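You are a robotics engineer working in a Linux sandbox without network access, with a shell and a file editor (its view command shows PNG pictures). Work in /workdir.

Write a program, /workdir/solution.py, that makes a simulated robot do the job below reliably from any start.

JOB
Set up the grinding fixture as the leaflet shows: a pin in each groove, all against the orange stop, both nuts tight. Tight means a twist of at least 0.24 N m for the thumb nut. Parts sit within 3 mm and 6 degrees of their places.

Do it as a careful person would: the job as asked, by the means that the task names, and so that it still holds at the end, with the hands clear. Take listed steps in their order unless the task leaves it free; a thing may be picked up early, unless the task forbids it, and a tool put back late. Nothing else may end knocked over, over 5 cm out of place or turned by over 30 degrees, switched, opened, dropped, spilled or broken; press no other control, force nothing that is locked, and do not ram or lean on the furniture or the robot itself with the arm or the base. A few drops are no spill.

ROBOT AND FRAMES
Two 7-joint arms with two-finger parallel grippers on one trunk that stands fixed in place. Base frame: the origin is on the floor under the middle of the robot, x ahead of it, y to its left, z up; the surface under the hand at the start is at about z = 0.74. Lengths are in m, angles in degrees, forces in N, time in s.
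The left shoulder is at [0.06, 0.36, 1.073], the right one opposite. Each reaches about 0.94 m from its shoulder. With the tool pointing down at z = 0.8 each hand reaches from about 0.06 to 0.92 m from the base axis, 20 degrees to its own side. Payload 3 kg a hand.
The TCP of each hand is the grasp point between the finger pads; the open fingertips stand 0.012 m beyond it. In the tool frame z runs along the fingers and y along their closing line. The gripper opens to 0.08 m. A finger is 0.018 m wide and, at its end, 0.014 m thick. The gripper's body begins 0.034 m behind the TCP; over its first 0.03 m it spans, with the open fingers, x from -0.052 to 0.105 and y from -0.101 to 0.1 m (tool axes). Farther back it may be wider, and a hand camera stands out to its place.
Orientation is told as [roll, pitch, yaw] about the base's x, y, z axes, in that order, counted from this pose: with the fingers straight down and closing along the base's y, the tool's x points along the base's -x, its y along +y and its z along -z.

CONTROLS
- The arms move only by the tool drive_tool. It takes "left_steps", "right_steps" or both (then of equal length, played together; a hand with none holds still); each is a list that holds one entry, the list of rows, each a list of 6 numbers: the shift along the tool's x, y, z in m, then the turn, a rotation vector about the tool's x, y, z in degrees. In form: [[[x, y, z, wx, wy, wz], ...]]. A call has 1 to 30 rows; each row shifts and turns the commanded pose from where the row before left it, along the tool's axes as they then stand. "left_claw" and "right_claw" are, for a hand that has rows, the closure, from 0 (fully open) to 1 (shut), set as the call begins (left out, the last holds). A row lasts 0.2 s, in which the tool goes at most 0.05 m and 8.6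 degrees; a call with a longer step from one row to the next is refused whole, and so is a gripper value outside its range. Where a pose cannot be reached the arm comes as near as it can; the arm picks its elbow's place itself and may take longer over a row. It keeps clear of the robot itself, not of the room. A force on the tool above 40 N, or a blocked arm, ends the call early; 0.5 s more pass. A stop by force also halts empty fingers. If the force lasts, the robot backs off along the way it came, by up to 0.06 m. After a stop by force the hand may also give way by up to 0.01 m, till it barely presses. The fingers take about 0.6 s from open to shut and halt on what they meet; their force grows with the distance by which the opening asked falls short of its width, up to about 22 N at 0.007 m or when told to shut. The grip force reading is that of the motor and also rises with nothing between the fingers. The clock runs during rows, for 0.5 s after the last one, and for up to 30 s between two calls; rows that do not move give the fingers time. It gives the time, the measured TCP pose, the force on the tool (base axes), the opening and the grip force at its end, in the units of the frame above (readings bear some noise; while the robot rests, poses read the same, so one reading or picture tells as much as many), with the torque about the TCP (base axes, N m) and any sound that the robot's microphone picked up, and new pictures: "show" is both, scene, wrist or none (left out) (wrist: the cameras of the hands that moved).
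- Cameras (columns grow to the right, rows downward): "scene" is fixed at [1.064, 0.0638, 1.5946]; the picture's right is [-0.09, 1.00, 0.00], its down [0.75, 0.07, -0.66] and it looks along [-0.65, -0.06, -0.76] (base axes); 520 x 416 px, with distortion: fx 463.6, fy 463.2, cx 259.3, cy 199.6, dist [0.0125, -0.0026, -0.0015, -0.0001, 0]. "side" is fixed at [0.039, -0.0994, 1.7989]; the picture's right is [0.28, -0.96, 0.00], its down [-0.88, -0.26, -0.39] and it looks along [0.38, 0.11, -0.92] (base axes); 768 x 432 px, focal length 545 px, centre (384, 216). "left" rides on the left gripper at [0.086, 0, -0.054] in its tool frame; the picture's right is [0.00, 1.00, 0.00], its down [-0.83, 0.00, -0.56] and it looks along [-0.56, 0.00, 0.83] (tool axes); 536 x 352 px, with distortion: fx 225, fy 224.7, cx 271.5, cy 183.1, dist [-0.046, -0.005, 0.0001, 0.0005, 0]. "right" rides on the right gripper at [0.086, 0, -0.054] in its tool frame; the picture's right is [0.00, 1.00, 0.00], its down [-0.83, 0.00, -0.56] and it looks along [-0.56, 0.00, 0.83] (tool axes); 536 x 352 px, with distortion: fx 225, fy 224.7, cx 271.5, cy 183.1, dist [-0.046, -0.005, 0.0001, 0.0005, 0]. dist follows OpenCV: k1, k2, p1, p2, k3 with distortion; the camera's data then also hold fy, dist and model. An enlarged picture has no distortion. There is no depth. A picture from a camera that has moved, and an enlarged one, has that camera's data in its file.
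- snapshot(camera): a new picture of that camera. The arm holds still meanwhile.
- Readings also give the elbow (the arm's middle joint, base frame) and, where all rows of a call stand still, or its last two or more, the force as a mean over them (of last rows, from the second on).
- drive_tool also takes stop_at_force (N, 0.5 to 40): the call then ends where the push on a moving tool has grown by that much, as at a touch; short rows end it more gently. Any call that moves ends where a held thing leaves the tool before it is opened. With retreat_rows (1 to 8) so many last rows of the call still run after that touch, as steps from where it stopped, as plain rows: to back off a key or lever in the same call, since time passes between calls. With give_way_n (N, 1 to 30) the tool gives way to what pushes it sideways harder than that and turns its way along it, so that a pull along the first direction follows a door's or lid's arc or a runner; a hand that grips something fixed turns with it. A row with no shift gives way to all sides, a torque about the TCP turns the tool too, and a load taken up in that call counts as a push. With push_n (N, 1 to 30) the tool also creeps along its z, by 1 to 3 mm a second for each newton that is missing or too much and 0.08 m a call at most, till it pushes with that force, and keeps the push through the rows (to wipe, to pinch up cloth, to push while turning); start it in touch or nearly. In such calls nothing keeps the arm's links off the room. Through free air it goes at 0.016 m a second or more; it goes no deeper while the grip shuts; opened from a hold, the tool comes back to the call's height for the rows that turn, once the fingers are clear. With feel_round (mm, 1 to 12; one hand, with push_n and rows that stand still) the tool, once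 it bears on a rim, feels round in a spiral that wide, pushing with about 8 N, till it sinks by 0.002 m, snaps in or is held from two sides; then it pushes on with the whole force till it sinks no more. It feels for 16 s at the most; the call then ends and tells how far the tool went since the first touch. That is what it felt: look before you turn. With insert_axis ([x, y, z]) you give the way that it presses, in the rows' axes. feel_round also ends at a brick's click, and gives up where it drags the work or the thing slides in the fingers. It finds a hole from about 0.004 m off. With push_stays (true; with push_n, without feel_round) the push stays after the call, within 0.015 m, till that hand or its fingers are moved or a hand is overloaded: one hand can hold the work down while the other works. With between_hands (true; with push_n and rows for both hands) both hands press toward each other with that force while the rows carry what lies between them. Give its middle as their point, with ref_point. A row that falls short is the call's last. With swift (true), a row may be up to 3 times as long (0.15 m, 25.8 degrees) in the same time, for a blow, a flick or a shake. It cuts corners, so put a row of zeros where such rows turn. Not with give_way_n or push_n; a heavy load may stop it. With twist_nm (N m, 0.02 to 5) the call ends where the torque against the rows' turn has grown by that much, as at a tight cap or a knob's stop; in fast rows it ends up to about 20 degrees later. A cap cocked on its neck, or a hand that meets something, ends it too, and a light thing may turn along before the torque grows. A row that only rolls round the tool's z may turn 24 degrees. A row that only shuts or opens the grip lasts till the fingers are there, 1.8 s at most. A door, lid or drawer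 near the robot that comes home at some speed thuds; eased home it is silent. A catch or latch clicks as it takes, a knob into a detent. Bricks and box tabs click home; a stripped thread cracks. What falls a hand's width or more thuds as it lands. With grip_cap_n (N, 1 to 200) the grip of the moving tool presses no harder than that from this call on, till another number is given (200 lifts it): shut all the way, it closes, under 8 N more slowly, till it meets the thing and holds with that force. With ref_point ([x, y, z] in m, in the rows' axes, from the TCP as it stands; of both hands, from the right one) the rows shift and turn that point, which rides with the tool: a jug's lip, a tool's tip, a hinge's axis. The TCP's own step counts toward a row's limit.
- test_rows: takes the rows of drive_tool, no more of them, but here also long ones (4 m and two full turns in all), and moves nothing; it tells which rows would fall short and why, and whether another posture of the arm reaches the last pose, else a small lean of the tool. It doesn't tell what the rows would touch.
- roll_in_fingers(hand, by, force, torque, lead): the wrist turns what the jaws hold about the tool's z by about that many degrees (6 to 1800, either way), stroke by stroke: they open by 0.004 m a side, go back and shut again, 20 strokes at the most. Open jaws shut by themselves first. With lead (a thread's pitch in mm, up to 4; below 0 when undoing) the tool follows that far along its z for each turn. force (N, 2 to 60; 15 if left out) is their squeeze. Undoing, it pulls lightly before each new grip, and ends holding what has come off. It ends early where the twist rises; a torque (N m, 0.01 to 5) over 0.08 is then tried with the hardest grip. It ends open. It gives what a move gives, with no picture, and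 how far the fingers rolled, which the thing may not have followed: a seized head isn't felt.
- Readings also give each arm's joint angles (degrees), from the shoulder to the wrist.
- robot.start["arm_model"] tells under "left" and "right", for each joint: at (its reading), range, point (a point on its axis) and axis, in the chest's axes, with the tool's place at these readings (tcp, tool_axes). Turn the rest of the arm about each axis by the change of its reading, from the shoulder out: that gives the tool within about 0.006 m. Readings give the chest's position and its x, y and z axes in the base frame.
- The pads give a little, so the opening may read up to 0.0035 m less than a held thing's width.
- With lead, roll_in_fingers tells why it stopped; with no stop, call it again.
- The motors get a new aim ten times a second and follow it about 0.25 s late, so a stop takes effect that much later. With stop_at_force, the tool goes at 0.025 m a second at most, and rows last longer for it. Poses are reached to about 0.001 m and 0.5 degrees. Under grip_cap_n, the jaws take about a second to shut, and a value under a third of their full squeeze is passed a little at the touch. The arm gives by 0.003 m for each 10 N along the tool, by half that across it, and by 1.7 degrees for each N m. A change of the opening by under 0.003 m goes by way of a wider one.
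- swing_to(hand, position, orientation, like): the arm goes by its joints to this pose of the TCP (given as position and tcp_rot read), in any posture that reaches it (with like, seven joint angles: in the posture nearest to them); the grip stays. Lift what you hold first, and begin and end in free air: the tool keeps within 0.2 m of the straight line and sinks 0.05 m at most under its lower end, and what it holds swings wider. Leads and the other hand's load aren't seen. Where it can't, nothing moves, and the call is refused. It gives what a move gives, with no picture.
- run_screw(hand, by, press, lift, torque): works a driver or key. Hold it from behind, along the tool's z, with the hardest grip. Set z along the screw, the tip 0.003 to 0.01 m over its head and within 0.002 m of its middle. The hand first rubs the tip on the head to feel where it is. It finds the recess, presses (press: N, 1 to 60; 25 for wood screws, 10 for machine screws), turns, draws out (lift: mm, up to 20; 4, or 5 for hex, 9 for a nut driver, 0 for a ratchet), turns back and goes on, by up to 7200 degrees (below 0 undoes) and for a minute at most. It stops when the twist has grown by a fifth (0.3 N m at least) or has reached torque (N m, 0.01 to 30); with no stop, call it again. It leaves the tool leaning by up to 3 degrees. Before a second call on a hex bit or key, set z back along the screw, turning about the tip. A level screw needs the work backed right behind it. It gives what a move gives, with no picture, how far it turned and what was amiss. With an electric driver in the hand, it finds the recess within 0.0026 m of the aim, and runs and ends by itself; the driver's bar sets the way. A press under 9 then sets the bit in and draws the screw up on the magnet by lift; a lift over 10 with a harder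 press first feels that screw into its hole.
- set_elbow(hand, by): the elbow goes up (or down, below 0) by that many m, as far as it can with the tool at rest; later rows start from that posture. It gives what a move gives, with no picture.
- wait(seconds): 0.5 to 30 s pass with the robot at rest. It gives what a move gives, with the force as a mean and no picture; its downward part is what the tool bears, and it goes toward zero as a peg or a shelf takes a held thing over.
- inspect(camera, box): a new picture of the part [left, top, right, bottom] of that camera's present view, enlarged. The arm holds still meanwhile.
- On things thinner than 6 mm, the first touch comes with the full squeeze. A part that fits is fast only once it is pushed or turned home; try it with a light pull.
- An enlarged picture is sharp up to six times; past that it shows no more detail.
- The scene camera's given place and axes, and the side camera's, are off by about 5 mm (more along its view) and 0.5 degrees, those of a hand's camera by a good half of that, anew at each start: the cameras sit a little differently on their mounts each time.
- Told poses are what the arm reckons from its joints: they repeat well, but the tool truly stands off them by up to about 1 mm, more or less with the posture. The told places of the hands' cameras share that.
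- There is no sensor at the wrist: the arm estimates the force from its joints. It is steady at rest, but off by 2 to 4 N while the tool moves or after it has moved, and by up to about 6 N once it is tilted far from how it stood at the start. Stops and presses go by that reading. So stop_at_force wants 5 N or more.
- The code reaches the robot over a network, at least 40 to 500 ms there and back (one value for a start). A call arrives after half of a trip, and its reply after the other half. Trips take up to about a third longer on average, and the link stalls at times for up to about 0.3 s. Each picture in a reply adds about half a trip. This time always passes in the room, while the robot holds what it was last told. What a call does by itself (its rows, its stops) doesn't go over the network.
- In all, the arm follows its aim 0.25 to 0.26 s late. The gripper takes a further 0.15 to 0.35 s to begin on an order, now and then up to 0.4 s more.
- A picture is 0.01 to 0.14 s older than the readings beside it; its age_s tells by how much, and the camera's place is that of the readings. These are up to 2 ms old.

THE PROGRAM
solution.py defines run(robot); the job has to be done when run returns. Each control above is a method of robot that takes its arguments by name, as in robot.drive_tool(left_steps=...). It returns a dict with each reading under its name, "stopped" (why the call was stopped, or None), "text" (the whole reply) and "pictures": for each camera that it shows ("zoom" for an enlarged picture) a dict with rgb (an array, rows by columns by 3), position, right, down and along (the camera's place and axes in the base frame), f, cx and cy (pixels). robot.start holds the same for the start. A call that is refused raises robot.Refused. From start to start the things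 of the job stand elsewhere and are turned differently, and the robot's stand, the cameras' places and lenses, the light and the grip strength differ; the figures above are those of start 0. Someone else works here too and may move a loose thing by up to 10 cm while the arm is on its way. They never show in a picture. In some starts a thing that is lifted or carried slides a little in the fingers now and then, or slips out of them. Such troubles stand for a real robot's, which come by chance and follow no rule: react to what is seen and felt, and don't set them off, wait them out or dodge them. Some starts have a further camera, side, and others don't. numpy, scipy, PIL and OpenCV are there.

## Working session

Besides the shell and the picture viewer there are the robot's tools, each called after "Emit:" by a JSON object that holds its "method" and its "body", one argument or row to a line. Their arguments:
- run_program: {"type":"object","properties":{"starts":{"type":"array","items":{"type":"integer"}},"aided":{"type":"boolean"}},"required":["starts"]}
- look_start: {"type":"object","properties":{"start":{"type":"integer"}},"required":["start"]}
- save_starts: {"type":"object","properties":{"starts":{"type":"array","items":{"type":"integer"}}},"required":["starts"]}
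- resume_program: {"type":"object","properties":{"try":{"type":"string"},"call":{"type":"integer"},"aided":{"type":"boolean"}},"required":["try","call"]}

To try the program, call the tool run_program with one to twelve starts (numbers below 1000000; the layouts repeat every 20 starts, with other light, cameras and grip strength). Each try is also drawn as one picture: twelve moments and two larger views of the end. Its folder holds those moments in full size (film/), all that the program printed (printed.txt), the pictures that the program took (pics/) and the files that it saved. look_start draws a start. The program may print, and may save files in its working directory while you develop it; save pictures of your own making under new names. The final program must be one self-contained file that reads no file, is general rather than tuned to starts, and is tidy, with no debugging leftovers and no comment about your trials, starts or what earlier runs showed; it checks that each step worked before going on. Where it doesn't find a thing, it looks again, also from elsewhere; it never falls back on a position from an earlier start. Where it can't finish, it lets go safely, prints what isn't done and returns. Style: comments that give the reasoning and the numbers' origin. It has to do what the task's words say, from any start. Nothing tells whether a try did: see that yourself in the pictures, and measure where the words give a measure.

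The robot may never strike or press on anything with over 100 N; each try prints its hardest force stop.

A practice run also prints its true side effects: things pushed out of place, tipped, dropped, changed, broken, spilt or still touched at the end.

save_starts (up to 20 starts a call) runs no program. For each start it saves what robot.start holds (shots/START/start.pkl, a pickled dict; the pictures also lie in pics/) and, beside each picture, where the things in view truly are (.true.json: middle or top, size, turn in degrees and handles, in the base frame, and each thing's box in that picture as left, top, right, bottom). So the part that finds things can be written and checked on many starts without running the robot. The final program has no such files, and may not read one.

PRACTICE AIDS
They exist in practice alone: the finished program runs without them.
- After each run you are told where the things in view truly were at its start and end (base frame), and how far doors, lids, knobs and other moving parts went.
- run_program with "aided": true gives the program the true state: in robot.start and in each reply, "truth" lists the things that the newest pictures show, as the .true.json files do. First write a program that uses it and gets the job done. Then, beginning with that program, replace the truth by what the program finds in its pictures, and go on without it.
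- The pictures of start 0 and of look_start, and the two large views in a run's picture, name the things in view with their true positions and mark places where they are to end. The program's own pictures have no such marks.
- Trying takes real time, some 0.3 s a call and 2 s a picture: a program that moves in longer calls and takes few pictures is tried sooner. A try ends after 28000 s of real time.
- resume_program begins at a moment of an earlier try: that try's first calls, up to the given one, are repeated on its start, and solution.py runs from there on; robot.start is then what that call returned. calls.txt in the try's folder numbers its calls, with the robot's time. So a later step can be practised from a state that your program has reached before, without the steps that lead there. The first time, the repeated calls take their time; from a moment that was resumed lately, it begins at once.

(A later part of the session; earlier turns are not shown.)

```bash
cd /workdir && cat src/h_seek.py src/f_plan.py
```

```text
# ---------------------------------------------------------------------------------------------
# Finding a part again, however and wherever it lies
# ---------------------------------------------------------------------------------------------

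COLOURS = {DOWEL: GREY, COLLAR: GREY, PIN: GREY, VEE: BLACK, NUT: BLACK, BRASS: YELLOW, STOP: ORANGE}


def resting(shape, relief, spots, yaw):
    """The poses in which the shape comes to rest over the spots, borne at two points of its length."""
    along = np.linspace(-0.45, 0.45, 2 * int(shape.size[0] / 0.014 + 1)) * shape.size[0]
    forward = flat(0, 0, 0, yaw)[:3, 0]
    back, front = np.split(relief.under(spots[:, None] + along[:, None] * forward[:2]), 2, axis=1)
    behind, ahead = np.split(along, 2)
    slopes = ((front[:, None] - back[:, :, None]) / (ahead - behind[:, None]))
    middles = (back[:, :, None] - slopes * behind[:, None]).reshape(len(spots), -1)
    pitch = -np.arctan(slopes.reshape(len(spots), -1)[np.arange(len(spots)), middles.argmax(1)])
    poses = np.tile(np.eye(4), (len(spots), 1, 1))
    poses[:, :3, :3] = Rotation.from_euler("ZY", np.c_[np.full(len(spots), np.radians(yaw)), pitch]).as_matrix()
    poses[:, :3, 3] = np.c_[spots, middles.max(1)]
    if shape.kind is PIN:                # a pin sinks 4 mm into the grooves and into the rack's notches
        sunk = poses[poses[:, 2, 3] > TABLE + 0.02]
        poses = np.vstack([poses, shift(z=-0.004) @ sunk])
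    return poses


def each_apply(poses, points):
    return points @ poses[:, :3, :3].transpose(0, 2, 1) + poses[:, None, :3, 3]


def unexplained(view, things, blockers, pitch, target):
    """The view's colour steps without the edges of the things that are known to be there."""
    blur = max(1, round(0.5 * pitch / view.pixel_size(target)))
    mask = np.ones(view.rgb.shape[:2], np.float32)
    for shape, pose in things:
        _, pixels, normals = view.edges(shape, pose, blockers)
        ends = pixels[:, None] + normals[:, None, ::-1] * [[1, -1], [-1, 1]] * 0.001 / view.pixel_size(target)
        cv2.polylines(mask, list(np.rint(ends).astype(np.int32)), False, 0.02, 2 * blur + 1)
    return view.slopes(blur) * mask[..., None]


def candidates(views, kind, target, radius, things, blockers):
    """(shape, pose) for the best resting poses near the target, by colour and edges in all views."""
    pitch = 0.002 if kind.round else 0.003
    relief = Relief([each for shape, pose in things for each in moved(pose, shape.boxes)], 0)
    spots = np.stack(np.meshgrid(*[np.arange(-radius, radius, pitch)] * 2), -1).reshape(-1, 2)
    spots = spots[np.linalg.norm(spots, axis=1) < radius] + target[:2]
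    slopes = [unexplained(view, things, blockers, pitch, target) for view in views]
    found = []
    for shape in LIES[kind]:
        length, _, height = shape.size
        core = np.outer(np.linspace(-0.4, 0.4, 6), (length, 0, 0)) + (0, 0, 0.7 * height)
        for yaw in (0,) if shape.round else np.arange(0, 360 if shape.kind is NUT else 180, np.degrees(2 * pitch / length)):
            poses = resting(shape, relief, spots, yaw)
            for_colour = each_apply(poses, core)
            colour = np.mean([sample(colour_classes(view), view.project(for_colour))[..., COLOURS[kind]].mean(1)
                              for view in views], 0)
            poses, colour = poses[colour > 0.4], colour[colour > 0.4]
            if len(poses) == 0:
                continue
            scores, typical = [], flat(*target, yaw)
            for view, steps in zip(views, slopes):
                own, directions = shape.seen_from(apply(inverse(typical), view.camera[:3, 3]))
                own, directions = (each[::1 + len(each) // 80] for each in (own, directions))
                along = unit(view.project(apply(typical, own + 1e-4 * directions)) - view.project(apply(typical, own)))
                scores.append(edge_score(view, steps, view.project(each_apply(poses, own)), along[:, ::-1] * (-1, 1)))
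            scores = np.mean(scores, 0) * np.sqrt(colour)
            found += [(scores[k], shape, poses[k]) for k in np.argsort(-scores)[:300 if shape.round else 10]]
    best = []
    for _, shape, pose in sorted(found, key=lambda each: -each[0]):
        rivals = [other for other_shape, other in best if other_shape is shape]
        if len(rivals) < 6 and all(displacement(shape, pose, other) > 0.008 for other in rivals):
            best.append((shape, pose))
    return best


def recognise(views, kind, target, radius, things, blockers, seats):
    """(score, shape, pose) of what looks most like the part near the target, best first.

    seats are poses in which the part is in its place or partly so.  An edge that shows speaks for a
    pose, and one that is missing against it.
    """
    slopes = [unexplained(view, things, blockers, 0.001, target) for view in views]
    seats = [(kind, seat) for seat in seats if np.linalg.norm(seat[:2, 3] - target[:2]) < radius]
    found = []
    for shape, pose in candidates(views, kind, target, radius, things, blockers) + seats:
        roll = 0 if shape.walls and not shape.round else 5
        pose, _ = fit_pose(views, shape, pose, (0.003, 0.003, 0.002, roll, 3, 0 if shape.round else 4), blockers,
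                           windows=(3, 2, 1.5, 1, 0.7, 0.5, 0.5))
        seen = [view.edges(shape, pose, blockers)[1:] for view in views]
        count = sum(len(pixels) for pixels, _ in seen)
        total = sum(len(pixels) * edge_score(view, steps, pixels[None], normals)[0]
                    for view, steps, (pixels, normals) in zip(views, slopes, seen) if len(pixels))
        found.append((total - 0.3 * (count + 30), total / (count + 30), shape, pose))
    return [each[1:] for each in sorted(found, key=lambda each: -each[0])]


def count_near(point, others, distance):
    return sum(np.linalg.norm(point - other) < distance for other in others)


def seek(place, part, seats=()):
    """Look for a part round where it was last seen, and then wherever a survey shows something new.

    From near by a part scores over 0.5 (a pin over 0.4), while holes and shadows reach 0.35 to 0.45.  So
    the search goes on till it is sure, and a find that came to nothing counts for less the next time.
    """
    kind, searched, suspects = part.shape.kind, [], []
    known = list(place.fixed.items()) + [(each.shape, each.pose) for each in place.parts if each.boxes]

    def look(target, radius):
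        views = place.look_round(target, radius + 0.45 * kind.size.max(), 3)
        things = [(shape, fit_pose(views, shape, pose, (0.002, 0.002, 0, 0, 0, 0.5), windows=(2, 1, 0.5))[0])
                  for shape, pose in known]
        found = recognise(views, kind, target, radius, things, place.blockers(), seats) if views else []
        keep('seek', views, kind, found[0][2] if found else None, share=found[0][0] if found else 0, lie=LIES[kind].index(found[0][1]) if found else 0, target=target, radius=radius, seats=seats, things=[(s.name, s.upright, p) for s, p in things])  # DEV
        dev('SEEK', kind.name, target * 1e3, radius, *[(round(float(s), 2), LIES[kind].index(k), fmt(np.round(p[:3, 3] * 1e3))) for s, k, p in found[:3]])  # DEV
        return found

    def sure_near(spot):
        """A wide look gives suspects, and each of them gets a close look."""
        if count_near(np.r_[spot[:2], TABLE], searched, 0.05):
            return False
        searched.append(np.r_[spot[:2], TABLE])
        tried = []
        for rough, shape, pose in look(searched[-1] + 0.02 * UP, 0.115):
            middle = apply(pose, (0, 0, shape.size[2] / 2))
            if rough < 0.18 or len(tried) == 3 or count_near(middle, tried, 0.02):
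                continue
            tried.append(middle)
            for score, shape, pose in look(middle, 0.02 if kind.round else 0.04)[:1]:
                if score > 0.35:
                    suspects.append((score - 0.06 * count_near(pose[:3, 3], part.finds, 0.02), shape, pose))
                    if suspects[-1][0] > (0.47 if kind is PIN else 0.5):
                        return True
        return False

    if not sure_near(part.last_seen):
        place.map_clutter(Chart(place.survey(), *TABLE_AREA, 0.003))
        new = [middle[:3, 3] for middle, half in place.clutter if half[:2].max() < 0.5 * kind.size.max() + 0.02]
        new += [place.fixed[shape][:3, 3] for shape in (PLATE, RACK)]
        any(sure_near(spot) for spot in sorted(new, key=lambda spot: np.linalg.norm(spot - part.last_seen))[:6])
    if not suspects:
        raise Trouble("the %s is nowhere to be seen" % kind.name)
    _, part.shape, pose = max(suspects, key=lambda suspect: suspect[0])
    on_table = abs(pose[2, 3] - TABLE) < 0.003 and pose[2, 2] > 0.997
    part.pose = flat(*pose[:2, 3], TABLE, heading(pose)) if on_table else pose
    part.finds.append(pose[:3, 3])
    place.clutter = [each for each in place.clutter if clearance([each], part.boxes) > 0.002]


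# ---------------------------------------------------------------------------------------------
# Choosing the arm and the grip
# ---------------------------------------------------------------------------------------------

class Part:
    """One of the loose things.  Its pose is None while it is in a hand or astray."""

    def __init__(self, shape, pose):
        self.shape, self.pose, self.placed = shape, pose, False
        self.last_seen, self.finds = None, []            # where it went astray, and where it seemed to be since
        self.hand, self.grip = None, None                # how it was held last

    @property
    def boxes(self):
        return [] if self.pose is None else moved(self.pose, self.shape.boxes)

    def lose(self, pose):
        self.pose, self.last_seen, self.placed = None, pose[:3, 3], False


# For fitting each kind of part: the height of the fingertips above its underside, so that they stay
# clear of what it is set on or in; and where along its length it may be held.  The bars are heavy and
# are held near the middle.  A pin is held by its end, since no finger fits between the laid pins.
GRIPS = {DOWEL: ((0.016, 0.021), (0,)),
         VEE: ((0.007, 0.012), (0, -0.011, 0.011, -0.022, 0.022)),
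         STOP: ((0.024, 0.029), (0, -0.012, 0.012, -0.024, 0.024, -0.036, 0.036)),
         PIN: ((-0.005, 0.0005), (-0.069, -0.071, -0.073)),
         BRASS: ((0.003, 0.006), (0, -0.011, 0.011, -0.022, 0.022)),
         COLLAR: ((0.003,), (0,)),
         NUT: ((0.006,), (0,))}
LEANS = (0, 10, 20, 30, 38, -10, -20, -30, -38)  # a lean takes the wrist nearer and so adds reach
PLAY = 0.0035                            # the open fingers' gap to each side of a part
TABLE_TOP = box((0, 1.5), (-1, 1), (TABLE - 0.1, TABLE - 0.001))


def grips(tips, offsets, leans, yaws):
    """(cost, tool pose in the part's frame), cheapest first; the first of each list costs nothing."""
    options = []
    for tip, offset, lean, yaw in itertools.product(tips, offsets, leans, yaws):
        height = tip + 0.012 * np.cos(np.radians(lean)) + 0.009 * abs(np.sin(np.radians(lean)))
        cost = abs(tip - tips[0]) / 0.004 + abs(offset - offsets[0]) / 0.008 + max(lean / 10, -lean / 6)
        options.append((cost, tool_pose((offset, 0, height), yaw, lean)))
    return sorted(options, key=lambda option: option[0])


def fitting_grips(shape):
    """A nut is turned about the tool's axis, so the hand may not lean with it."""
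    return grips(*GRIPS[shape], (0,) if shape is NUT else LEANS, (0, 180) if shape is PIN else (0,))


def moving_grips(shape, leans=LEANS):
    """Grips that only have to lift the part.  The pads must reach below the middle of a round side."""
    length, _, height = shape.size
    reach = 0 if shape.round else 0.072 if shape is PIN else min(0.35 * length, 0.036)
    if height > 0.1:                     # a bar on its end
        tips, reach = (height - 0.025,), 0
    elif (shape.kind.round or shape is PIN) and not shape.round:
        tips = (0.001, max(0.001, height / 2 - 0.004))
    else:
        tips = (height / 4, height - 0.008)
    offsets = sorted(np.linspace(-reach, reach, 13 if shape is PIN else 7 if reach else 1), key=abs)
    return grips(tips, offsets, leans, (0, 180))


def quarter_turns(shape):
    """Ways to turn a fallen part about the closing line: (grip, shape afterwards, its frame in the present one).

    The hand leans one way to take the part and the other way to set it down.  Its camera lets it lean by
    28 degrees only to that side and the table ends the other lean, so gravity may have to do the last bit.
    A bar on its side or back needs two such turns, by way of standing on its end.
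    """
    on_end = shape.size[2] > 0.1
    options = grips((shape.size[2] / 2 - 0.012,), np.array([0, -1, 1, -2, 2]) * 0.004, (70, 80), (0, 180)) \
        if on_end else moving_grips(shape, (-28, -20, -10))
    for short in (0, 5, 10, 15):
        for _, grip in options:
            way = np.sign(grip[1, 1]) * (-1 if on_end else 1)
            turning = turn(y=90 * way) @ turn(*rotation_vector(shape.upright))
            if turning[2, 2] < -0.5 and len(LIES[shape.kind]) == 3:
                continue                 # it would end upside down
            after = shape.kind if abs(turning[2, 2]) > 0.5 else shape.kind.tipped(turning)
            length, _, height = after.size
            sag = length / 2 * np.sin(np.radians(short))
            frame = shift(z=shape.size[2] / 2) @ turn(y=way * (short - 90)) @ shift(z=-height / 2 - sag)
            boxes = hand_boxes(inverse(frame) @ grip, shape.size[1])
            # It comes to rest if the tilt that is left is under half of what would topple it.
            if corners(boxes[:6])[:, 2].min() > 0.002 and corners(boxes[6:])[:, 2].min() > 0.0045 \
                    and short < np.degrees(np.arctan(length / height)) / 2:
                yield grip, after, frame


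def likenesses(shape, pose):
    """The poses in which the part looks the same.  A part on its side has only the one."""
    on_side = abs(shape.upright[2, 2]) < 0.5
    return [pose @ turn(z=yaw) for yaw in (range(0, 360, 5) if shape.round else (0,) if on_side else (0, 180))]


def easiest(hand, shape, poses, grip, obstacles, opening=None):
    """(cost, pose) for the one of the part's poses where the hand has most room and reach."""
    best = np.inf, None
    strains = [hand.strain(pose @ grip) + abs(hand.wrist(pose @ grip)[1]) / 400 for pose in poses]
    for cost, pose in sorted(zip(strains, poses), key=lambda option: option[0]):
        if cost < best[0]:
            boxes = hand_boxes(pose @ grip, shape.size[1] + 2 * PLAY if opening is None else opening)
            fingers = clearance(boxes[:6], obstacles)
            body = clearance(boxes[6:], obstacles + [TABLE_TOP] + moved(pose, shape.boxes))
            if fingers > 0.001 and body > 0.003 and corners(boxes[:6])[:, 2].min() > TABLE:
                cost += max(0, 0.005 - fingers) / 0.001 + max(0, 0.012 - body) / 0.002
                best = min(best, (cost, pose), key=lambda option: option[0])
    return best


class Plan:
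    """Which hand holds the part how (grip), and the part's poses at the pick and at the place."""

    def __init__(self, cost=np.inf, hand=None, grip=None, pick=None, place=None):
        self.cost, self.hand, self.grip, self.pick, self.place = cost, hand, grip, pick, place


def plan_move(hands, shape, start, goal, obstacles):
    """The easiest way to take a part from start to goal, or only to lift it if goal is None.

    The cost is infinite if there is no way.
    """
    best = Plan()
    for hand in hands:
        for cost, grip in moving_grips(shape) if goal is None else fitting_grips(shape):
            if cost >= best.cost:
                break
            pick_cost, pick = easiest(hand, shape, likenesses(shape, start), grip, obstacles)
            place_cost, place = 0, None
            if goal is not None and cost + pick_cost < best.cost:
                # A pin's free end has to point at the stop.
                place_cost, place = easiest(hand, shape, [goal] if shape is PIN else likenesses(shape, goal),
                                            grip, obstacles)
            if cost + pick_cost + place_cost < best.cost:
                best = Plan(cost + pick_cost + place_cost, hand, grip, pick, place)
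    return best


def plan_turn(hands, shape, pose, obstacles):
    """The easiest quarter turn: (plan of the pick, shape as it is taken, shape and frame afterwards)."""
    if shape.size[2] > 0.1 and abs(shape.upright[1, 2]) > 0.5:
        # A bar on its end has to be taken by the faces that are to be its sides.
        shape, pose = shape.kind.tipped(turn(z=90) @ turn(*rotation_vector(shape.upright))), pose @ turn(z=-90)
    best = Plan(), shape, None, None
    for rank, (grip, after, frame) in enumerate(quarter_turns(shape)):
        for hand in hands if rank / 10 < best[0].cost else ():
            cost, pick = easiest(hand, shape, likenesses(shape, pose), grip, obstacles)
            if cost + rank / 10 < best[0].cost:
                best = Plan(cost + rank / 10, hand, grip, pick), shape, after, frame
    return best


def pushing_grips(shape, yaw, opening):
    """(cost, tool pose in the part's frame) with the fingers 2 mm behind the part, for a push toward yaw.

    A push that is high or leans by more than 10 degrees might topple the part.
    """
    for tip, aside, lean, side in itertools.product((0.002, min(shape.size) / 3), (0,) if opening else (0, -0.013, 0.013),
                                                    (0, 10), range(0, 360, 180 if opening else 90)):
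        grip = turn(z=yaw) @ tool_pose((-shape.size[int(yaw % 180 > 0)] / 2, aside, tip + 0.013), side, lean)
        if side % 180 == 0 or aside == 0:
            while clearance(hand_boxes(grip, opening)[:6], shape.boxes) < 0.002:
                grip = shift(*turn(z=yaw)[:3, 0] * -0.0005) @ grip
            yield tip / 0.004 + abs(aside) / 0.005 + lean / 10, grip


def plan_nudge(hands, shape, pose, obstacles, on_table):
    """A push with the side of the fingers that brings a hemmed-in part to where it can be taken.

    Returns the plan, whose place is the part's pose afterwards, and the opening: across a long part the
    fingers stand apart, so that it does not turn.
    """
    best = Plan(), 0
    for yaw in range(0, 360, 30 if shape.round else 90):
        opening = 0.05 if yaw % 180 and shape.size[0] > 0.1 else 0
        way, pushes = (pose @ turn(z=yaw))[:3, 0], list(pushing_grips(shape, yaw, opening))
        for distance in np.arange(0.02, 0.13, 0.02):
            end = shift(*distance * way) @ pose
            if clearance(moved(end, shape.boxes), obstacles) < -0.0015 or not on_table(end):
                break
            taking = distance / 0.03 + plan_move(hands, shape, end, None, obstacles).cost
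            for cost, grip in pushes if taking < best[0].cost else ():
                for hand in hands:
                    total = taking + cost + max(
                        easiest(hand, shape, [shift(*part * distance * way) @ pose], grip, obstacles, opening)[0]
                        for part in (0, 0.5, 1))
                    if total < best[0].cost:
                        best = Plan(total, hand, grip, pose, end), opening
    return best
```

```bash
cd /workdir && sed -n 1,290p src/i_job.py
```

```text
# ---------------------------------------------------------------------------------------------
# Handling parts
# ---------------------------------------------------------------------------------------------

def ends_show(view, shape, pose):
    """A bar that was shifted along its length still fits most of its edges, but leaves one end bare."""
    ends = view.project(apply(pose, [(a * (shape.size[0] / 2 - 0.004), 0, shape.size[2]) for a in (-1, 1)]))
    bare = sample(colour_classes(view), ends[None])[0, :, BARE] > 0.8
    glaring = sample(view.rgb, ends[None])[0, :, 0] > 230      # a highlight on brass has lost its colour
    return not (view.inside(ends) & bare & ~glaring).any()


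class Handling(Workplace):
    def take(self, hand, part, pose, grip):
        """Shut the fingers, which are round the part."""
        shape = part.shape
        hand.set_fingers(0)
        if not hand.holds(shape):
            hand.set_fingers(shape.size[1] + 2 * PLAY)
            part.lose(pose)
            raise Trouble("the fingers missed the %s" % shape.name)
        # The pads have brought the part to their middle and, if it is long, into line.
        held = inverse(hand.pose) @ pose
        middle = apply(held, grip[:3, 3])
        hand.held = shift(y=-middle[1]) @ held if shape.round else shift(middle[0], 0, middle[2]) @ inverse(grip)
        hand.part, part.pose, part.hand, part.grip, part.finds = part, None, hand, grip, []

    def pick(self, part, plan):
        """Measure the part from above and from near by, and take it."""
        hand, shape, pose = plan.hand, part.shape, plan.pick
        others, turning, views = self.blockers(part), 0 if shape.round else 3, []

        def measure(margin, reach):
            views.append(hand.look_at(shape, pose, margin))
            start, _ = search_pose(views[-1], shape, pose, reach, others)
            spread = (0.002, 0.002, 0.0003 if pose[2, 3] < TABLE + 0.002 else 0.0007, 0, 0, turning)
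            fitted, _ = fit_pose(views, shape, start, spread, others)
            share = fit_pose(views[-1:], shape, fitted, spread, others, windows=(0.4, 0.3))[1]
            keep('pick', views[-1:], shape.kind, fitted @ shape.upright, share=share)  # DEV
            dev('LOOK%d' % len(views), shape.name, share, delta(pose, fitted))  # DEV
            if share < SEEN or (shape in (VEE, BRASS, STOP) and not ends_show(views[-1], shape, fitted)):
                part.lose(pose)
                raise Trouble("the %s is not where it was" % shape.name)
            return fitted

        dev('PLAN', shape.name, hand.side, plan.cost, plan.grip[:3, 3] * 1e3, 'lean', np.degrees(np.arcsin(-plan.grip[0, 2])), 'at', pose[:3, 3] * 1e3)  # DEV
        self.travel(hand, over(pose @ plan.grip, corners(part.boxes)[:, 2].max() + 0.01), shape.size[1] + 2 * PLAY)
        pose = measure(0.012, (0.001, 0.002, 0, 0, 0, 1) if shape is PIN else (0.007, 0.007, 0, 0, 0, turning))
        if hand.move(raised(pose @ plan.grip, 0.028)):
            raise Trouble("the hand met something above the %s" % shape.name)
        part.pose = pose = measure(0.004, (0,) * 6)
        if hand.move(pose @ plan.grip, step=0.01, stop_at_force=10):
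            part.lose(pose)
            raise Trouble("the hand met something at the %s" % shape.name)
        self.take(hand, part, pose, plan.grip)

    def still_in_grip(self, hand, goal):
        """Measure the part's pose in the fingers, where it may have slid or tilted; False if too far for the goal."""
        shape, expected = hand.part.shape, hand.pose @ hand.held
        view = hand.look_at(shape, expected, 0.012)
        slid, _ = max((search_pose(view, shape, raised(hand.pose @ turn(y=tilt) @ hand.held, -0.006), (0, 0, 0.006, 0, 0, 0))
                       for tilt in ((0,) if shape.round else np.arange(-10, 10.1, 0.5))), key=lambda each: each[1])
        spread = (0.0005, 0.001, 0.0005, 0.5, 1, 0 if shape.round else 2)
        fits = [fit_pose([view], shape, start, spread, windows=(1, 0.7, 0.5, 0.4, 0.4)) for start in (expected, slid)]
        pose, share = fits[int(fits[1][1] > fits[0][1] + 0.05)]
        keep('held', [view], shape, pose, share=share, prior=expected)  # DEV
        dev('HELD', shape.name, fits[0][1], fits[1][1], delta(expected, pose))  # DEV
        if share < 0.4:
            return False
        hand.held = inverse(hand.pose) @ pose
        change = hand.held @ hand.part.grip
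        tilt = np.linalg.norm(rotation_vector(change))
        room = easiest(hand, shape, [goal], inverse(hand.held), self.obstacles())[0] < np.inf
        return np.linalg.norm(change[:3, 3]) < 0.008 and tilt < (9 if room else 4)

    def let_go(self, hand):
        part, hand.part = hand.part, None
        part.pose = hand.pose @ hand.held
        hand.set_fingers(part.shape.size[1] + 2 * PLAY)

    def free_places(self, shape, near):
        """Poses on the bare table with room for the fingers all round, the handiest first."""
        relief, hull = Relief(self.obstacles(), 0.028), surface(shape.boxes)
        spots = itertools.product(np.arange(0.33, 0.80, 0.025), np.arange(-0.5, 0.51, 0.025))
        plate = self.fixed[PLATE][:2, 3]
        for spot in sorted(spots, key=lambda xy: np.linalg.norm(xy - near[:2]) + 0.7 * np.linalg.norm(xy - plate)):
            for yaw in (0,) if shape.round else (0, 90, 45, 135):
                pose = flat(*spot, TABLE, yaw)
                points = apply(pose, hull)
                if relief.under(points).max() == TABLE and self.inland(points).min() > 0.025:
                    yield pose

    def put_down(self, hand, onward=None):
        """Set the held part on a free bit of table; onward gives the plan for its next move from a place."""
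        part, grip, obstacles = hand.part, inverse(hand.held), self.obstacles()
        shape = part.shape
        # Fingertips that reach under the part meet the table first.
        grip = raised(grip, max(0, 0.0005 - corners(hand_boxes(grip, 0)[:6])[:, 2].min()))
        options = []
        for place in itertools.islice(self.free_places(shape, (hand.pose @ hand.held)[:3, 3]), 300):
            turns = [place @ turn(z=yaw) for yaw in range(0, 360, 15 if shape.round else 180)]
            cost, place = easiest(hand, shape, turns, grip, obstacles)
            if onward and cost < np.inf:
                cost += onward(shape, place, obstacles).cost / 2
            options.append((cost + len(options) / 20, place))
            if min(cost for cost, _ in options) < 2 + len(options) / 20:
                break
        cost, place = min(options, key=lambda option: option[0], default=(np.inf, None))
        if cost == np.inf:
            raise Trouble("there is no room to put the %s down" % shape.name)
        dev('PUT', shape.name, cost, len(options), place[:3, 3] * 1e3, heading(place))  # DEV
        self.travel(hand, raised(place @ grip, CARRY_HEIGHT))
        hand.move(raised(place @ grip, -0.002), step=0.002, stop_at_force=6)
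        self.let_go(hand)
        part.pose = flat(*part.pose[:2, 3], TABLE, heading(part.pose))
        hand.move(over(hand.pose, corners(part.boxes)[:, 2].max() + 0.01))

    def nudge(self, part, plan, opening):
        """Push the part over the table; the fingers start 2 mm from it."""
        hand = plan.hand
        self.travel(hand, over(plan.pick @ plan.grip), opening)
        view = hand.look_at(part.shape, part.pose, 0.012)
        pose, _ = search_pose(view, part.shape, part.pose, (0.005, 0.005, 0, 0, 0, 3), self.blockers(part))
        pose, share = fit_pose([view], part.shape, pose, (0.002, 0.002, 0, 0, 0, 2), self.blockers(part))
        keep('nudge', [view], part.shape.kind, pose @ part.shape.upright, share=share)  # DEV
        dev('NUDGE', part.shape.name, hand.side, plan.cost, share, delta(part.pose, pose), delta(plan.pick, plan.place))  # DEV
        way = plan.place[:3, 3] - plan.pick[:3, 3]
        if share < SEEN or hand.move(raised(pose @ plan.grip, 0.03)) \
                or hand.move(pose @ plan.grip, step=0.005, stop_at_force=8) \
                or hand.move(shift(*way + 0.002 * unit(way)) @ pose @ plan.grip, step=0.005, stop_at_force=12):
            part.lose(part.pose)
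            raise Trouble("the %s could not be pushed clear" % part.shape.name)
        part.pose = shift(*way) @ pose
        hand.move(shift(*-0.003 * unit(way)) @ hand.pose, over(hand.pose))

    def shift_aside(self, part, onward=None):
        """Bring a part that cannot go on from where it lies to a better place, or clear the way to it."""
        obstacles = self.obstacles(part)
        plan = plan_move(self.hands, part.shape, part.pose, None, obstacles)
        if plan.cost > 8 and part.pose[2, 3] < TABLE + 0.001:
            push, opening = plan_nudge(self.hands, part.shape, part.pose, obstacles,
                                       lambda pose: self.inland(corners(moved(pose, part.shape.boxes))).min() > 0.01)
            if push.cost < plan.cost + 8:
                return self.nudge(part, push, opening)
        if plan.hand:
            self.pick(part, plan)
            return self.put_down(plan.hand, onward)
        loose = [each for each in self.parts if each is not part and each.boxes and not each.placed]
        for neighbour in sorted(loose, key=lambda each: clearance(each.boxes, part.boxes))[:3]:
            plan = plan_move(self.hands, neighbour.shape, neighbour.pose, None, self.obstacles(neighbour))
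            if plan.hand and clearance(neighbour.boxes, part.boxes) < 0.03:
                self.pick(neighbour, plan)
                return self.put_down(plan.hand)
        part.lose(part.pose)
        raise Trouble("no hand can get at the %s" % part.shape.name)

    def turn_over(self, part):
        """Give a fallen part a quarter turn toward the right way up."""
        def onward(shape, pose, obstacles):
            return Plan(0) if shape is shape.kind else plan_turn(self.hands, shape, pose, obstacles)[0]

        plan, before, after, frame = plan_turn(self.hands, part.shape, part.pose, self.obstacles(part))
        if plan.hand is None or part.pose[2, 2] < 0.997:
            return self.shift_aside(part, onward)
        part.shape, part.pose = before, plan.pick
        self.pick(part, plan)
        part.shape, plan.hand.held = after, plan.hand.held @ frame
        self.put_down(plan.hand, onward)


# ---------------------------------------------------------------------------------------------
# The job
# ---------------------------------------------------------------------------------------------

HOLE_DEPTH = 0.012                               # of the dowel holes and of the slot
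PIN_BED = 0.0179                                 # height of a pin's underside in its grooves
BRASS_BED = PIN_BED + 2 * PIN_RADIUS
COLLAR_BED = BRASS_BED + BRASS.size[2]
NUT_BED = COLLAR_BED + COLLAR.size[2]
PIN_SHORT = 0.022        # a pin is laid this far short of the stop, so that the fingers miss the other pins
THREAD = 0.0015                                  # pitch of the M10 studs
STROKE = 280                                     # the turn that the wrist makes at one grip
NUT_OPENING = 0.046
MOVES, SETBACKS = 12, 25                         # allowed for one part, and for the whole job


class Spot:
    """A place in the fixture: its pose in the plate's frame, and how high above that a part first engages."""

    def __init__(self, kind, pose, entry):
        self.kind, self.pose, self.entry = kind, pose, entry
        self.part, self.moves = None, 0

    @property
    def filled(self):
        return self.part is not None and self.part.placed


def leaflet_order():
    sides = (-STUD_Y, STUD_Y)
    return [Spot(DOWEL, flat(x, y, -HOLE_DEPTH), HOLE_DEPTH) for x in (VEE_X, -VEE_X) for y in sides] \
        + [Spot(VEE, flat(x, 0, 0, 90), DOWEL.size[2] - HOLE_DEPTH) for x in (VEE_X, -VEE_X)] \
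        + [Spot(STOP, flat(SLOT_X, 0, -HOLE_DEPTH, 90), HOLE_DEPTH)] \
        + [Spot(PIN, flat(SLOT_X - STOP.size[1] / 2 - PIN_LENGTH / 2, y, PIN_BED), 0.003) for y in GROOVES] \
        + [Spot(BRASS, flat(0, 0, BRASS_BED, 90), STUD_TOP - BRASS_BED)] \
        + [Spot(COLLAR, flat(0, y, COLLAR_BED), STUD_TOP - COLLAR_BED) for y in sides] \
        + [Spot(NUT, flat(0, y, NUT_BED), STUD_TOP - NUT_BED) for y in sides]


def deviation(part, goal):
    """How far the ends of the part's axis are from their places, along each of the goal's axes."""
    length, _, height = part.shape.size
    ends = np.array([(0, 0, 0), (0, 0, height)] if part.shape.round else [(-length / 2, 0, 0), (length / 2, 0, 0)])
    return min((abs(apply(inverse(goal) @ part.pose @ turn(z=yaw), ends) - ends).max(0) for yaw in (0, 180)),
               key=np.linalg.norm)


def pin_tip(view, goal, blockers):
    """Where the stripes of light and shade along a laid pin end; None if the view does not show that."""
    along, across = np.meshgrid(np.arange(0.052, 0.079, 0.0001), np.linspace(-0.003, 0.003, 25))
    points = apply(goal, np.dstack([along, across, np.full(along.shape, 2 * PIN_RADIUS)]))
    ridge = points[12]
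    if not view.inside(view.project(points)).all() or hidden(view.camera[:3, 3], ridge[along[12] < 0.0745], blockers).any():
        return None
    strip = sample(view.tone, view.project(points)).sum(2)
    strip -= strip.mean(0)
    pattern = strip[:, :80].mean(1)
    if pattern.std() < 6 * view.grain:   # a pin's stripes are over 10 times the grain, so it ends sooner
        return ridge[0]
    last = np.argmax(np.cumsum(pattern @ strip / (pattern @ pattern) - 0.4))
    return ridge[last] + 0.0006 * goal[:3, 0]            # the chamfer


class Job(Handling):
    def __init__(self, robot):
        super().__init__(robot)
        self.spots = leaflet_order()
        # Both nuts are made snug before either is made tight, so that the brass bar stays level.
        self.tightening = list(itertools.product((False, True), reversed(self.spots_for(NUT))))
        self.upset = self.rack_measured = self.pins_checked = False

    def spots_for(self, kind):
        return [spot for spot in self.spots if spot.kind is kind]

    def goal(self, spot):
        return self.fixed[PLATE] @ spot.pose

    def lay(self, spot):
        """Where the part is let go of."""
        return self.goal(spot) @ shift(x=-PIN_SHORT if spot.kind is PIN else 0)

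    def insert(self, hand, goal, entry):
        """Lower the held part into the goal; entry is how high above that it first engages."""
        shape = hand.part.shape
        seat = goal @ inverse(hand.held)
        for height in (0.007, 0.002):    # the second step takes up what the first one missed
            hand.move(raised(seat, entry + height))
        dev('ABOVE', delta(raised(goal, entry + height), hand.pose @ hand.held))  # DEV
        # A nut only slides on as far as the first turn of the thread.
        allowed = entry - 0.0028 if shape is NUT else 0.0015

        def seated():
            dev('SEAT', shape.name, delta(goal, hand.pose @ hand.held))  # DEV
            return hand.pose[2, 3] - seat[2, 3] < allowed

        if shape is PIN:
            hand.move(seat, step=0.002, stop_at_force=8)
            return seated()
        for force in (8, 18):
            hand.move(raised(seat, -0.004), step=0.002, stop_at_force=force)
            if seated():
                return True
        hand.call([STILL] * 3, push_n=15, feel_round=2, insert_axis=(-UP @ hand.pose[:3, :3]).tolist())
        if not seated() and hand.pose[2, 3] - seat[2, 3] < entry - 0.003:
            hand.move(raised(shift(*(hand.pose - seat)[:2, 3]) @ seat, -0.004), step=0.002, stop_at_force=12)
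        return seated()

    def confirm(self, hand, part, goal):
        """Look whether the part, let go of, lies in the goal.  One view tells little about heights."""
        shape = part.shape
        hand.move(over(hand.pose))
        if shape is PIN:                 # the shut fingers would hide it
            hand.set_fingers(0.05)
        view = hand.look_at(shape, goal)
        spread = (0.001, 0.001, 0.001, 1, 1, 0) if shape.round else (0.001, 0.001, 0.0002, 1, 0, 0.3)
        part.pose, share = fit_pose([view], shape, goal, spread, self.blockers(part))
        keep('check', [view], shape, part.pose, share=share, prior=goal)  # DEV
        dev('CHECK', shape.name, share, delta(goal, part.pose))  # DEV
```

```bash
cd /workdir && sed -n 291,561p src/i_job.py; cat src/z_dev.py x_drop.py lg
```

```text
        if share < SEEN or deviation(part, goal).max() > 0.003:
            part.lose(goal)
            raise Trouble("the %s is not in its place" % shape.name)
        part.placed = True

    def choose_part(self, spot):
        """Of the loose parts of the spot's kind, the one that is easiest to bring there."""
        lay = self.lay(spot)
        loose = [part for part in self.parts if part.shape.kind is spot.kind
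                 and not any(other.part is part for other in self.spots)]
        if not loose:                    # the survey missed it, so it has to be sought
            loose = [Part(spot.kind, None)]
            loose[0].lose(lay)
            self.parts += loose
        return min(loose, key=lambda part: 200 if part.pose is None or part.shape is not spot.kind else
                   min(99, plan_move(self.hands, part.shape, part.pose, lay, self.obstacles(part)).cost)
                   + np.linalg.norm(part.pose[:3, 3] - lay[:3, 3]))

    def advance(self, spot):
        """Make one move toward having the spot filled."""
        def fitting(shape, pose, obstacles):
            return plan_move(self.hands, shape, pose, self.lay(spot), obstacles)

        part = spot.part
        if part.shape is not spot.kind:
            return self.turn_over(part)
        if part.hand and self.finish_in_place(spot):
            return None
        plan = fitting(part.shape, part.pose, self.obstacles(part))
        if plan.hand is None or part.pose[2, 2] < 0.997:
            return self.shift_aside(part, fitting)
        hand = plan.hand
        self.pick(part, plan)
        self.travel(hand, raised(plan.place @ inverse(hand.held), spot.entry + CARRY_HEIGHT))
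        for _ in range(2):
            if not self.still_in_grip(hand, plan.place):
                break
            if self.insert(hand, plan.place, spot.entry):
                self.let_go(hand)
                if spot.kind is NUT:
                    return self.run_down(part, plan.place)
                if spot.kind is PIN:
                    return self.push_home(spot)
                return self.confirm(hand, part, plan.place)
            hand.move(raised(plan.place @ inverse(hand.held), spot.entry + 0.014), step=0.01)
        self.put_down(hand, fitting)
        raise Trouble("the %s did not go in as it was held" % spot.kind.name)

    def finish_in_place(self, spot):
        """A part that was lost from sight may be in its place after all; returns whether it was."""
        part, goal = spot.part, self.goal(spot)
        along, across, height = deviation(part, goal)
        if spot.kind is NUT and max(along, across) < 0.002 and height < spot.entry:
            self.travel(part.hand, raised(self.nut_tool(part), 0.03), NUT_OPENING)
            self.run_down(part, goal)
        elif spot.kind is PIN and across < 0.004 and height < 0.006 and along < 0.04:
            # That near to the middle of its grooves, a pin can only lie in them.
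            part.pose = goal @ shift(x=(inverse(goal) @ part.pose)[0, 3])
            self.push_home(spot, afresh=True)
        else:
            part.placed = max(along, across, height) < 0.0025
        return part.placed

    # -- pins -----------------------------------------------------------------------------------

    def gap(self, pin):
        """Between the pin's tip and the stop."""
        stop = self.spots_for(STOP)[0].part
        return abs(apply(inverse(stop.pose) @ pin.pose, (0, 0, PIN_RADIUS))[1]) - (PIN_LENGTH + STOP.size[1]) / 2

    def push_home(self, spot, afresh=False):
        """Push a laid pin along its grooves with the shut fingers till it touches the stop.

        The way is measured rather than felt: the least force that the arm feels would tilt the stop.
        """
        pin, hand, goal, gap = spot.part, spot.part.hand, self.goal(spot), self.gap(spot.part)
        tool = pin.grip if afresh else inverse(goal) @ hand.pose
        pads = apply(tool, surface(finger_boxes(0)[::3], 0.001))
        front = pads[abs(pads[:, 2] - PIN_RADIUS) < 0.0026, 0].max()
        end = (inverse(goal) @ pin.pose)[0, 3] - PIN_LENGTH / 2
        behind, home = (goal @ shift(x=end - front + way) @ tool for way in (-0.006, gap + (0 if afresh else 0.0005)))
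        if afresh:
            self.travel(hand, over(behind), 0)
        if hand.move(behind, step=0.01, stop_at_force=10):
            pin.lose(goal)
            raise Trouble("the fingers met something behind the pin")
        hand.set_fingers(0)
        hand.move(home, step=0.004, stop_at_force=8)
        dev('PUSH', gap * 1e3, delta(home, hand.pose))  # DEV
        hand.move(shift(*-0.006 * goal[:3, 0]) @ hand.pose)
        self.confirm(hand, pin, goal)

    def measure_gaps(self):
        """Measure the stop, and each pin against it within the same close-ups, so that the arm's error cancels."""
        stop, plate = self.spots_for(STOP)[0].part, self.fixed[PLATE]
        halves = [corners(moved(plate, [box((0.05, 0.09), (0, y), (PIN_BED, 0.03))])) for y in (-0.066, 0.066)]
        views, others = self.look_round(apply(plate, (0.06, 0, PIN_BED)), 0.075, 3, halves), self.blockers(stop)
        stop.pose, share = fit_pose(views, STOP, stop.pose, (0.001, 0.001, 0.0003, 3, 0.3, 0.5), others)
        keep('pins', views, STOP, stop.pose, share=share, pins=[self.goal(s) for s in self.spots_for(PIN)], plate_pose=self.fixed[PLATE])  # DEV
        dev('STOP', share, delta(self.goal(self.spots_for(STOP)[0]), stop.pose))  # DEV
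        stops = [fit_pose([view], STOP, stop.pose, (0.002, 0.002, 0, 0, 0, 0.5), others, (1.5, 1, 0.6, 0.4, 0.3))[0]
                 for view in views]
        for spot in self.spots_for(PIN):
            pin = spot.part
            tips = [pin_tip(view, self.goal(spot), self.blockers(pin)) for view in views]
            gaps = [abs(apply(inverse(pose), tip)[1]) - STOP.size[1] / 2 for pose, tip in zip(stops, tips) if tip is not None]
            dev('GAP', np.array(gaps) * 1e3, self.gap(pin) * 1e3)  # DEV
            if gaps:                     # the stop's shadow can make a gap look wider, but nothing makes it narrower
                pin.pose = self.goal(spot)
                pin.pose = pin.pose @ shift(x=self.gap(pin) - np.percentile(gaps, 30))

    def check_pins(self):
        """Close the gaps that are open: the stop has play in its slot, so a later pin may move it.

        A gap under 1.2 mm is within the error of measuring and the arm's least step.
        """
        for allowed in (0.0012, 0.0015, 0.0025):
            self.measure_gaps()
            short = [spot for spot in self.spots_for(PIN) if self.gap(spot.part) > allowed]
            if not short:
                return
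            for spot in short:
                self.push_home(spot, afresh=True)
        raise Trouble("a pin does not stay against the stop")

    # -- nuts -----------------------------------------------------------------------------------

    def nut_tool(self, nut):
        """The tool round the nut, wound back to 140 degrees before the middle of the wrist's range."""
        position = apply(nut.pose, (0, 0, GRIPS[NUT][0][0] + 0.012))
        return tool_pose(position, nut.hand.wrist(tool_pose(position, 0))[2] - nut.hand.sign * 45 + 140)

    def stroke(self, nut, angle, pace, twist=None):
        """Grip the nut anew and turn it clockwise, by pace degrees a row; returns whether the twist ended that."""
        hand = nut.hand
        if hand.opening < NUT_OPENING - 0.002:
            hand.set_fingers(NUT_OPENING)
        hand.move(self.nut_tool(nut))
        hand.set_fingers(0)
        if not hand.holds(NUT):
            hand.set_fingers(NUT_OPENING)
            nut.lose(nut.pose)
            raise Trouble("the thumb nut is not between the fingers")
        count = int(np.ceil(angle / pace))
        before = hand.yaw(hand.pose)  # DEV
        stopped = hand.call([[0, 0, THREAD * angle / 360 / count, 0, 0, angle / count]] * count + [STILL] * 2,
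                            **({"twist_nm": twist} if twist else {}))
        dev('TURN', angle, before - hand.yaw(hand.pose), hand.reading[hand.side + '_moment'], hand.reading[hand.side + '_finger_force'], bool(stopped))  # DEV
        return "torque" in (stopped or "")

    def run_down(self, nut, seat):
        """Screw the nut down to its collar, but no farther: tightened alone it would tip the brass bar."""
        hand, gap = nut.hand, nut.pose[2, 3] - seat[2, 3]
        nut.pose = raised(seat, gap)
        for _ in range(3):
            strokes = int(np.ceil((gap - 0.0004) / THREAD * 360 / STROKE))
            for _ in range(strokes):
                self.stroke(nut, (gap - 0.0004) / THREAD * 360 / strokes, 20)
                nut.pose = raised(nut.pose, -(gap - 0.0004) / strokes)
            hand.set_fingers(0.07)
            hand.move(raised(hand.pose, 0.02))
            view = hand.look_at(NUT, nut.pose, 0.014)
            pose, _ = search_pose(view, NUT, raised(seat, 0.005), (0, 0, 0.008, 0, 0, 0), pitch=0.0005)
            pose, share = fit_pose([view], NUT, pose, (0.0002, 0.0002, 0.001, 0, 0, 0))
            keep('nut', [view], NUT, pose, share=share, prior=seat)  # DEV
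            dev('NUT', share, delta(seat, nut.pose), delta(seat, pose))  # DEV
            gap = pose[2, 3] - seat[2, 3]
            nut.pose = raised(seat, gap)
            if share < SEEN:
                break
            if gap < 0.0016:
                nut.pose, nut.placed = seat, True
                return
        nut.lose(seat)
        raise Trouble("the thumb nut does not run down")

    def tighten(self, nut, fully):
        """Turn the nut till the twist rises; if fully, first as far as the pads can take it.

        The pads slip at 0.3 to 0.4 N m, which is over the 0.24 N m asked for and does the thread no harm.
        """
        hand = nut.hand
        self.travel(hand, raised(self.nut_tool(nut), 0.03), NUT_OPENING)
        for _ in range(4):
            if fully:
                self.stroke(nut, 100, 5)
            tight = self.stroke(nut, 60 if fully else STROKE / 2, 5, 0.28)
            if tight:
                break
        hand.set_fingers(NUT_OPENING)
        hand.move(over(hand.pose))
        if fully and not tight:
            raise Trouble("a thumb nut does not come tight")

    # -- the whole ------------------------------------------------------------------------------

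    def recover(self):
        """After a setback: empty the hands, and find out where the fixture and all parts are now."""
        for hand in self.hands:
            if hand.part:
                self.put_down(hand)
            if hand.askew > 30:
                self.park(hand)
        self.rack_measured = self.pins_checked = False
        self.measure_fixture()
        for spot in self.spots:
            if spot.part and spot.part.pose is None:
                seats = [raised(self.goal(spot), height) for height in np.arange(0, spot.entry, 0.003)]
                seek(self, spot.part, seats + [self.lay(spot)])
        self.upset = False

    def step(self):
        """Do what is next, going by how things stand."""
        spot = next((spot for spot in self.spots if not spot.filled), None)
        if self.table is None:
            self.find_everything()
            self.upset = False
        elif self.upset:
            self.recover()
        elif spot and spot.kind is PIN and not self.rack_measured:
            self.measure_rack()
            self.rack_measured = True
        elif (not spot or spot.kind in (BRASS, COLLAR, NUT)) and not self.pins_checked:
            self.check_pins()
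            self.pins_checked = True
        elif spot:
            spot.part, spot.moves = spot.part or self.choose_part(spot), spot.moves + 1
            area = moved(self.fixed[PLATE], [box(PLATE_X, PLATE_Y, (0, STUD_TOP))])
            strays = [part for part in self.parts
                      if not part.placed and part is not spot.part and clearance(part.boxes, area) < -0.002]
            if spot.part.pose is None:
                self.recover()
            elif strays:
                self.shift_aside(strays[0])
            else:
                self.advance(spot)
        else:
            fully, spot = self.tightening[0]
            dev('TIGHTEN at call', DEV_CALLS[0])  # DEV
            self.tighten(spot.part, fully)
            self.tightening.pop(0)

    def work(self):
        setbacks = 0
        while self.tightening and setbacks < SETBACKS and max(spot.moves for spot in self.spots) <= MOVES:
            try:
                self.step()
            except (Trouble, self.robot.Refused) as trouble:
                print("Setback: %s." % trouble)
                dev('TROUBLE', trouble)  # DEV
                setbacks, self.upset = setbacks + 1, True

    def withdraw(self):
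        """Leave nothing in the hands, and take them away from the table."""
        for hand in sorted(self.hands, key=lambda each: each.part is None):
            try:
                if hand.part:
                    self.put_down(hand)
                self.park(hand)
            except (Trouble, self.robot.Refused) as trouble:
                print("Could not withdraw the %s hand: %s." % (hand.side, trouble))


def run(robot):
    job = Job(robot)
    job.work()
    job.withdraw()
    missing = [spot.kind.name for spot in job.spots if not spot.filled]
    if missing:
        print("Not done: these are not fitted: %s." % ", ".join(missing))
    print("Not done: the nuts are not tight." if job.tightening else "The fixture is set up.")


# DEV-ONLY
import pickle, time, traceback
DEV_LOG, DEV_VIEWS = [], []
def fmt(v): return np.array2string(np.asarray(v, float), precision=2, suppress_small=True, max_line_width=300)
def dev(*a): DEV_LOG.append(' '.join(fmt(x) if isinstance(x, np.ndarray) else ('%.3f' % x if isinstance(x, float) else str(x)) for x in a))
DEV_CALLS = [0]
def trace(hand, options):
    r = hand.reading; s = hand.side
    dev('   #%d' % DEV_CALLS[0], 't%.0f' % r['time_s'], s[0], np.array(r[s + '_position']) * 1e3, r[s + '_tcp_rot'], 'F', r[s + '_contact_force'], 'w', r[s + '_grip_width'], 'J', np.round(r[s + '_joint angles']).astype(int).tolist(), 'E', np.round(np.array(r[s + '_elbow']) * 100).astype(int).tolist(), options, (r['stopped'] or '').replace('the commanded pose now lies on the row', '').replace("'s line, as far along as the tool got", ''), r.get('sound') or r.get('sounds') or '')
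def delta(a, b):
    d = inverse(a) @ b
    return fmt(d[:3, 3] * 1e3) + fmt(rotation_vector(d))
def keep(tag, views, shape=None, pose=None, **more):
    for v in views:
        DEV_VIEWS.append(dict(tag=tag, png=cv2.imencode('.png', v.rgb.astype(np.uint8))[1], f=v.focal, cx=v.centre[0], cy=v.centre[1], side=v.hand.side, tool=v.tool, opening=v.opening, mount=v.hand.mount, plate=None, told=v.told, shape=shape and shape.name, pose=pose, call=DEV_CALLS[0], **more))
class Counting:
    def __init__(s, robot): s.robot = robot; s.start = robot.start; s.Refused = robot.Refused
    def __getattr__(s, k):
        def f(**kw):
            DEV_CALLS[0] += 1
            r = getattr(s.robot, k)(**kw)
            for line in r['text'].split('\n'):
                if any(w in line.lower() for w in ('sound', 'heard', 'rolled', 'felt', 'short', 'slip')): dev('      TEXT', line[:300])
            return r
        return f
real_run = run
def run(robot):
    t0 = time.time()
    try: real_run(Counting(robot))
    except Exception: dev(traceback.format_exc()); print(traceback.format_exc()[-600:])
    finally:
        dev('real time', time.time() - t0, 'cpu', time.process_time())
        open('dev.txt', 'w').write('\n'.join(DEV_LOG) + '\n'); pickle.dump(DEV_VIEWS, open('views.pkl', 'wb'))
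import random as _r
_call = Hand.call
DROP = {'rng': None, 'plan': {}, 'seen': set(), 'armed': False}
_travel = Workplace.travel
def travel(self, hand, goal, opening=None, alone=True):
    p = hand.part
    if p is not None and id(p) not in DROP['seen']:
        DROP['seen'].add(id(p)); k = p.shape.kind
        n = DROP.setdefault(k, 0); DROP[k] = n + 1
        DROP['armed'] = n in DROP['plan'].get(k, ())
    return _travel(self, hand, goal, opening, alone)
Workplace.travel = travel
def call(self, rows, opening=None, **options):
    if DROP['armed'] and self.part and options.get('stop_at_force') == 15:
        DROP['armed'] = False; n = max(2, int(len(rows) * DROP['rng'].uniform(0.1, 0.9)))
        _call(self, rows[:n], opening, **options)
        part, self.part = self.part, None
        _call(self, [STILL], part.shape.size[1] + 0.005); _call(self, [STILL] * 3); _call(self, [STILL], 0)
        dev('FORCED', part.shape.name, n, len(rows), (self.pose @ self.held)[:3, 3] * 1e3)
        self.part = part; self.check_load('left the tool')
        return _call(self, rows[n:], opening, **options)
    return _call(self, rows, opening, **options)
Hand.call = call
normal_run = real_run
def real_run(robot):
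    rng = DROP['rng'] = _r.Random(int(robot.start['pictures']['left']['rgb'].sum()))
    total = {DOWEL: 4, VEE: 2, STOP: 1, PIN: 6, BRASS: 1, COLLAR: 2, NUT: 2}
    for k in rng.sample(list(total), 3): DROP['plan'][k] = (rng.randrange(total[k]),)
    dev('DROPS', {k.name: v for k, v in DROP['plan'].items()})
    normal_run(robot)
#!/bin/bash
# lg run from to : compact log lines
sed -n "$2,$3p" runs/$1/dev.txt | sed -E "s/ J \[.*E \[[^]]*\]//; s/stopped in row/STOP/; s/ \((left|right) hand\)//; s/the force on the tool changed by as much as was asked;/force/; s/'stop_at_force'/saf/; s/\{\}//; s/  +/ /g" | cut -c1-${4:-150}
```

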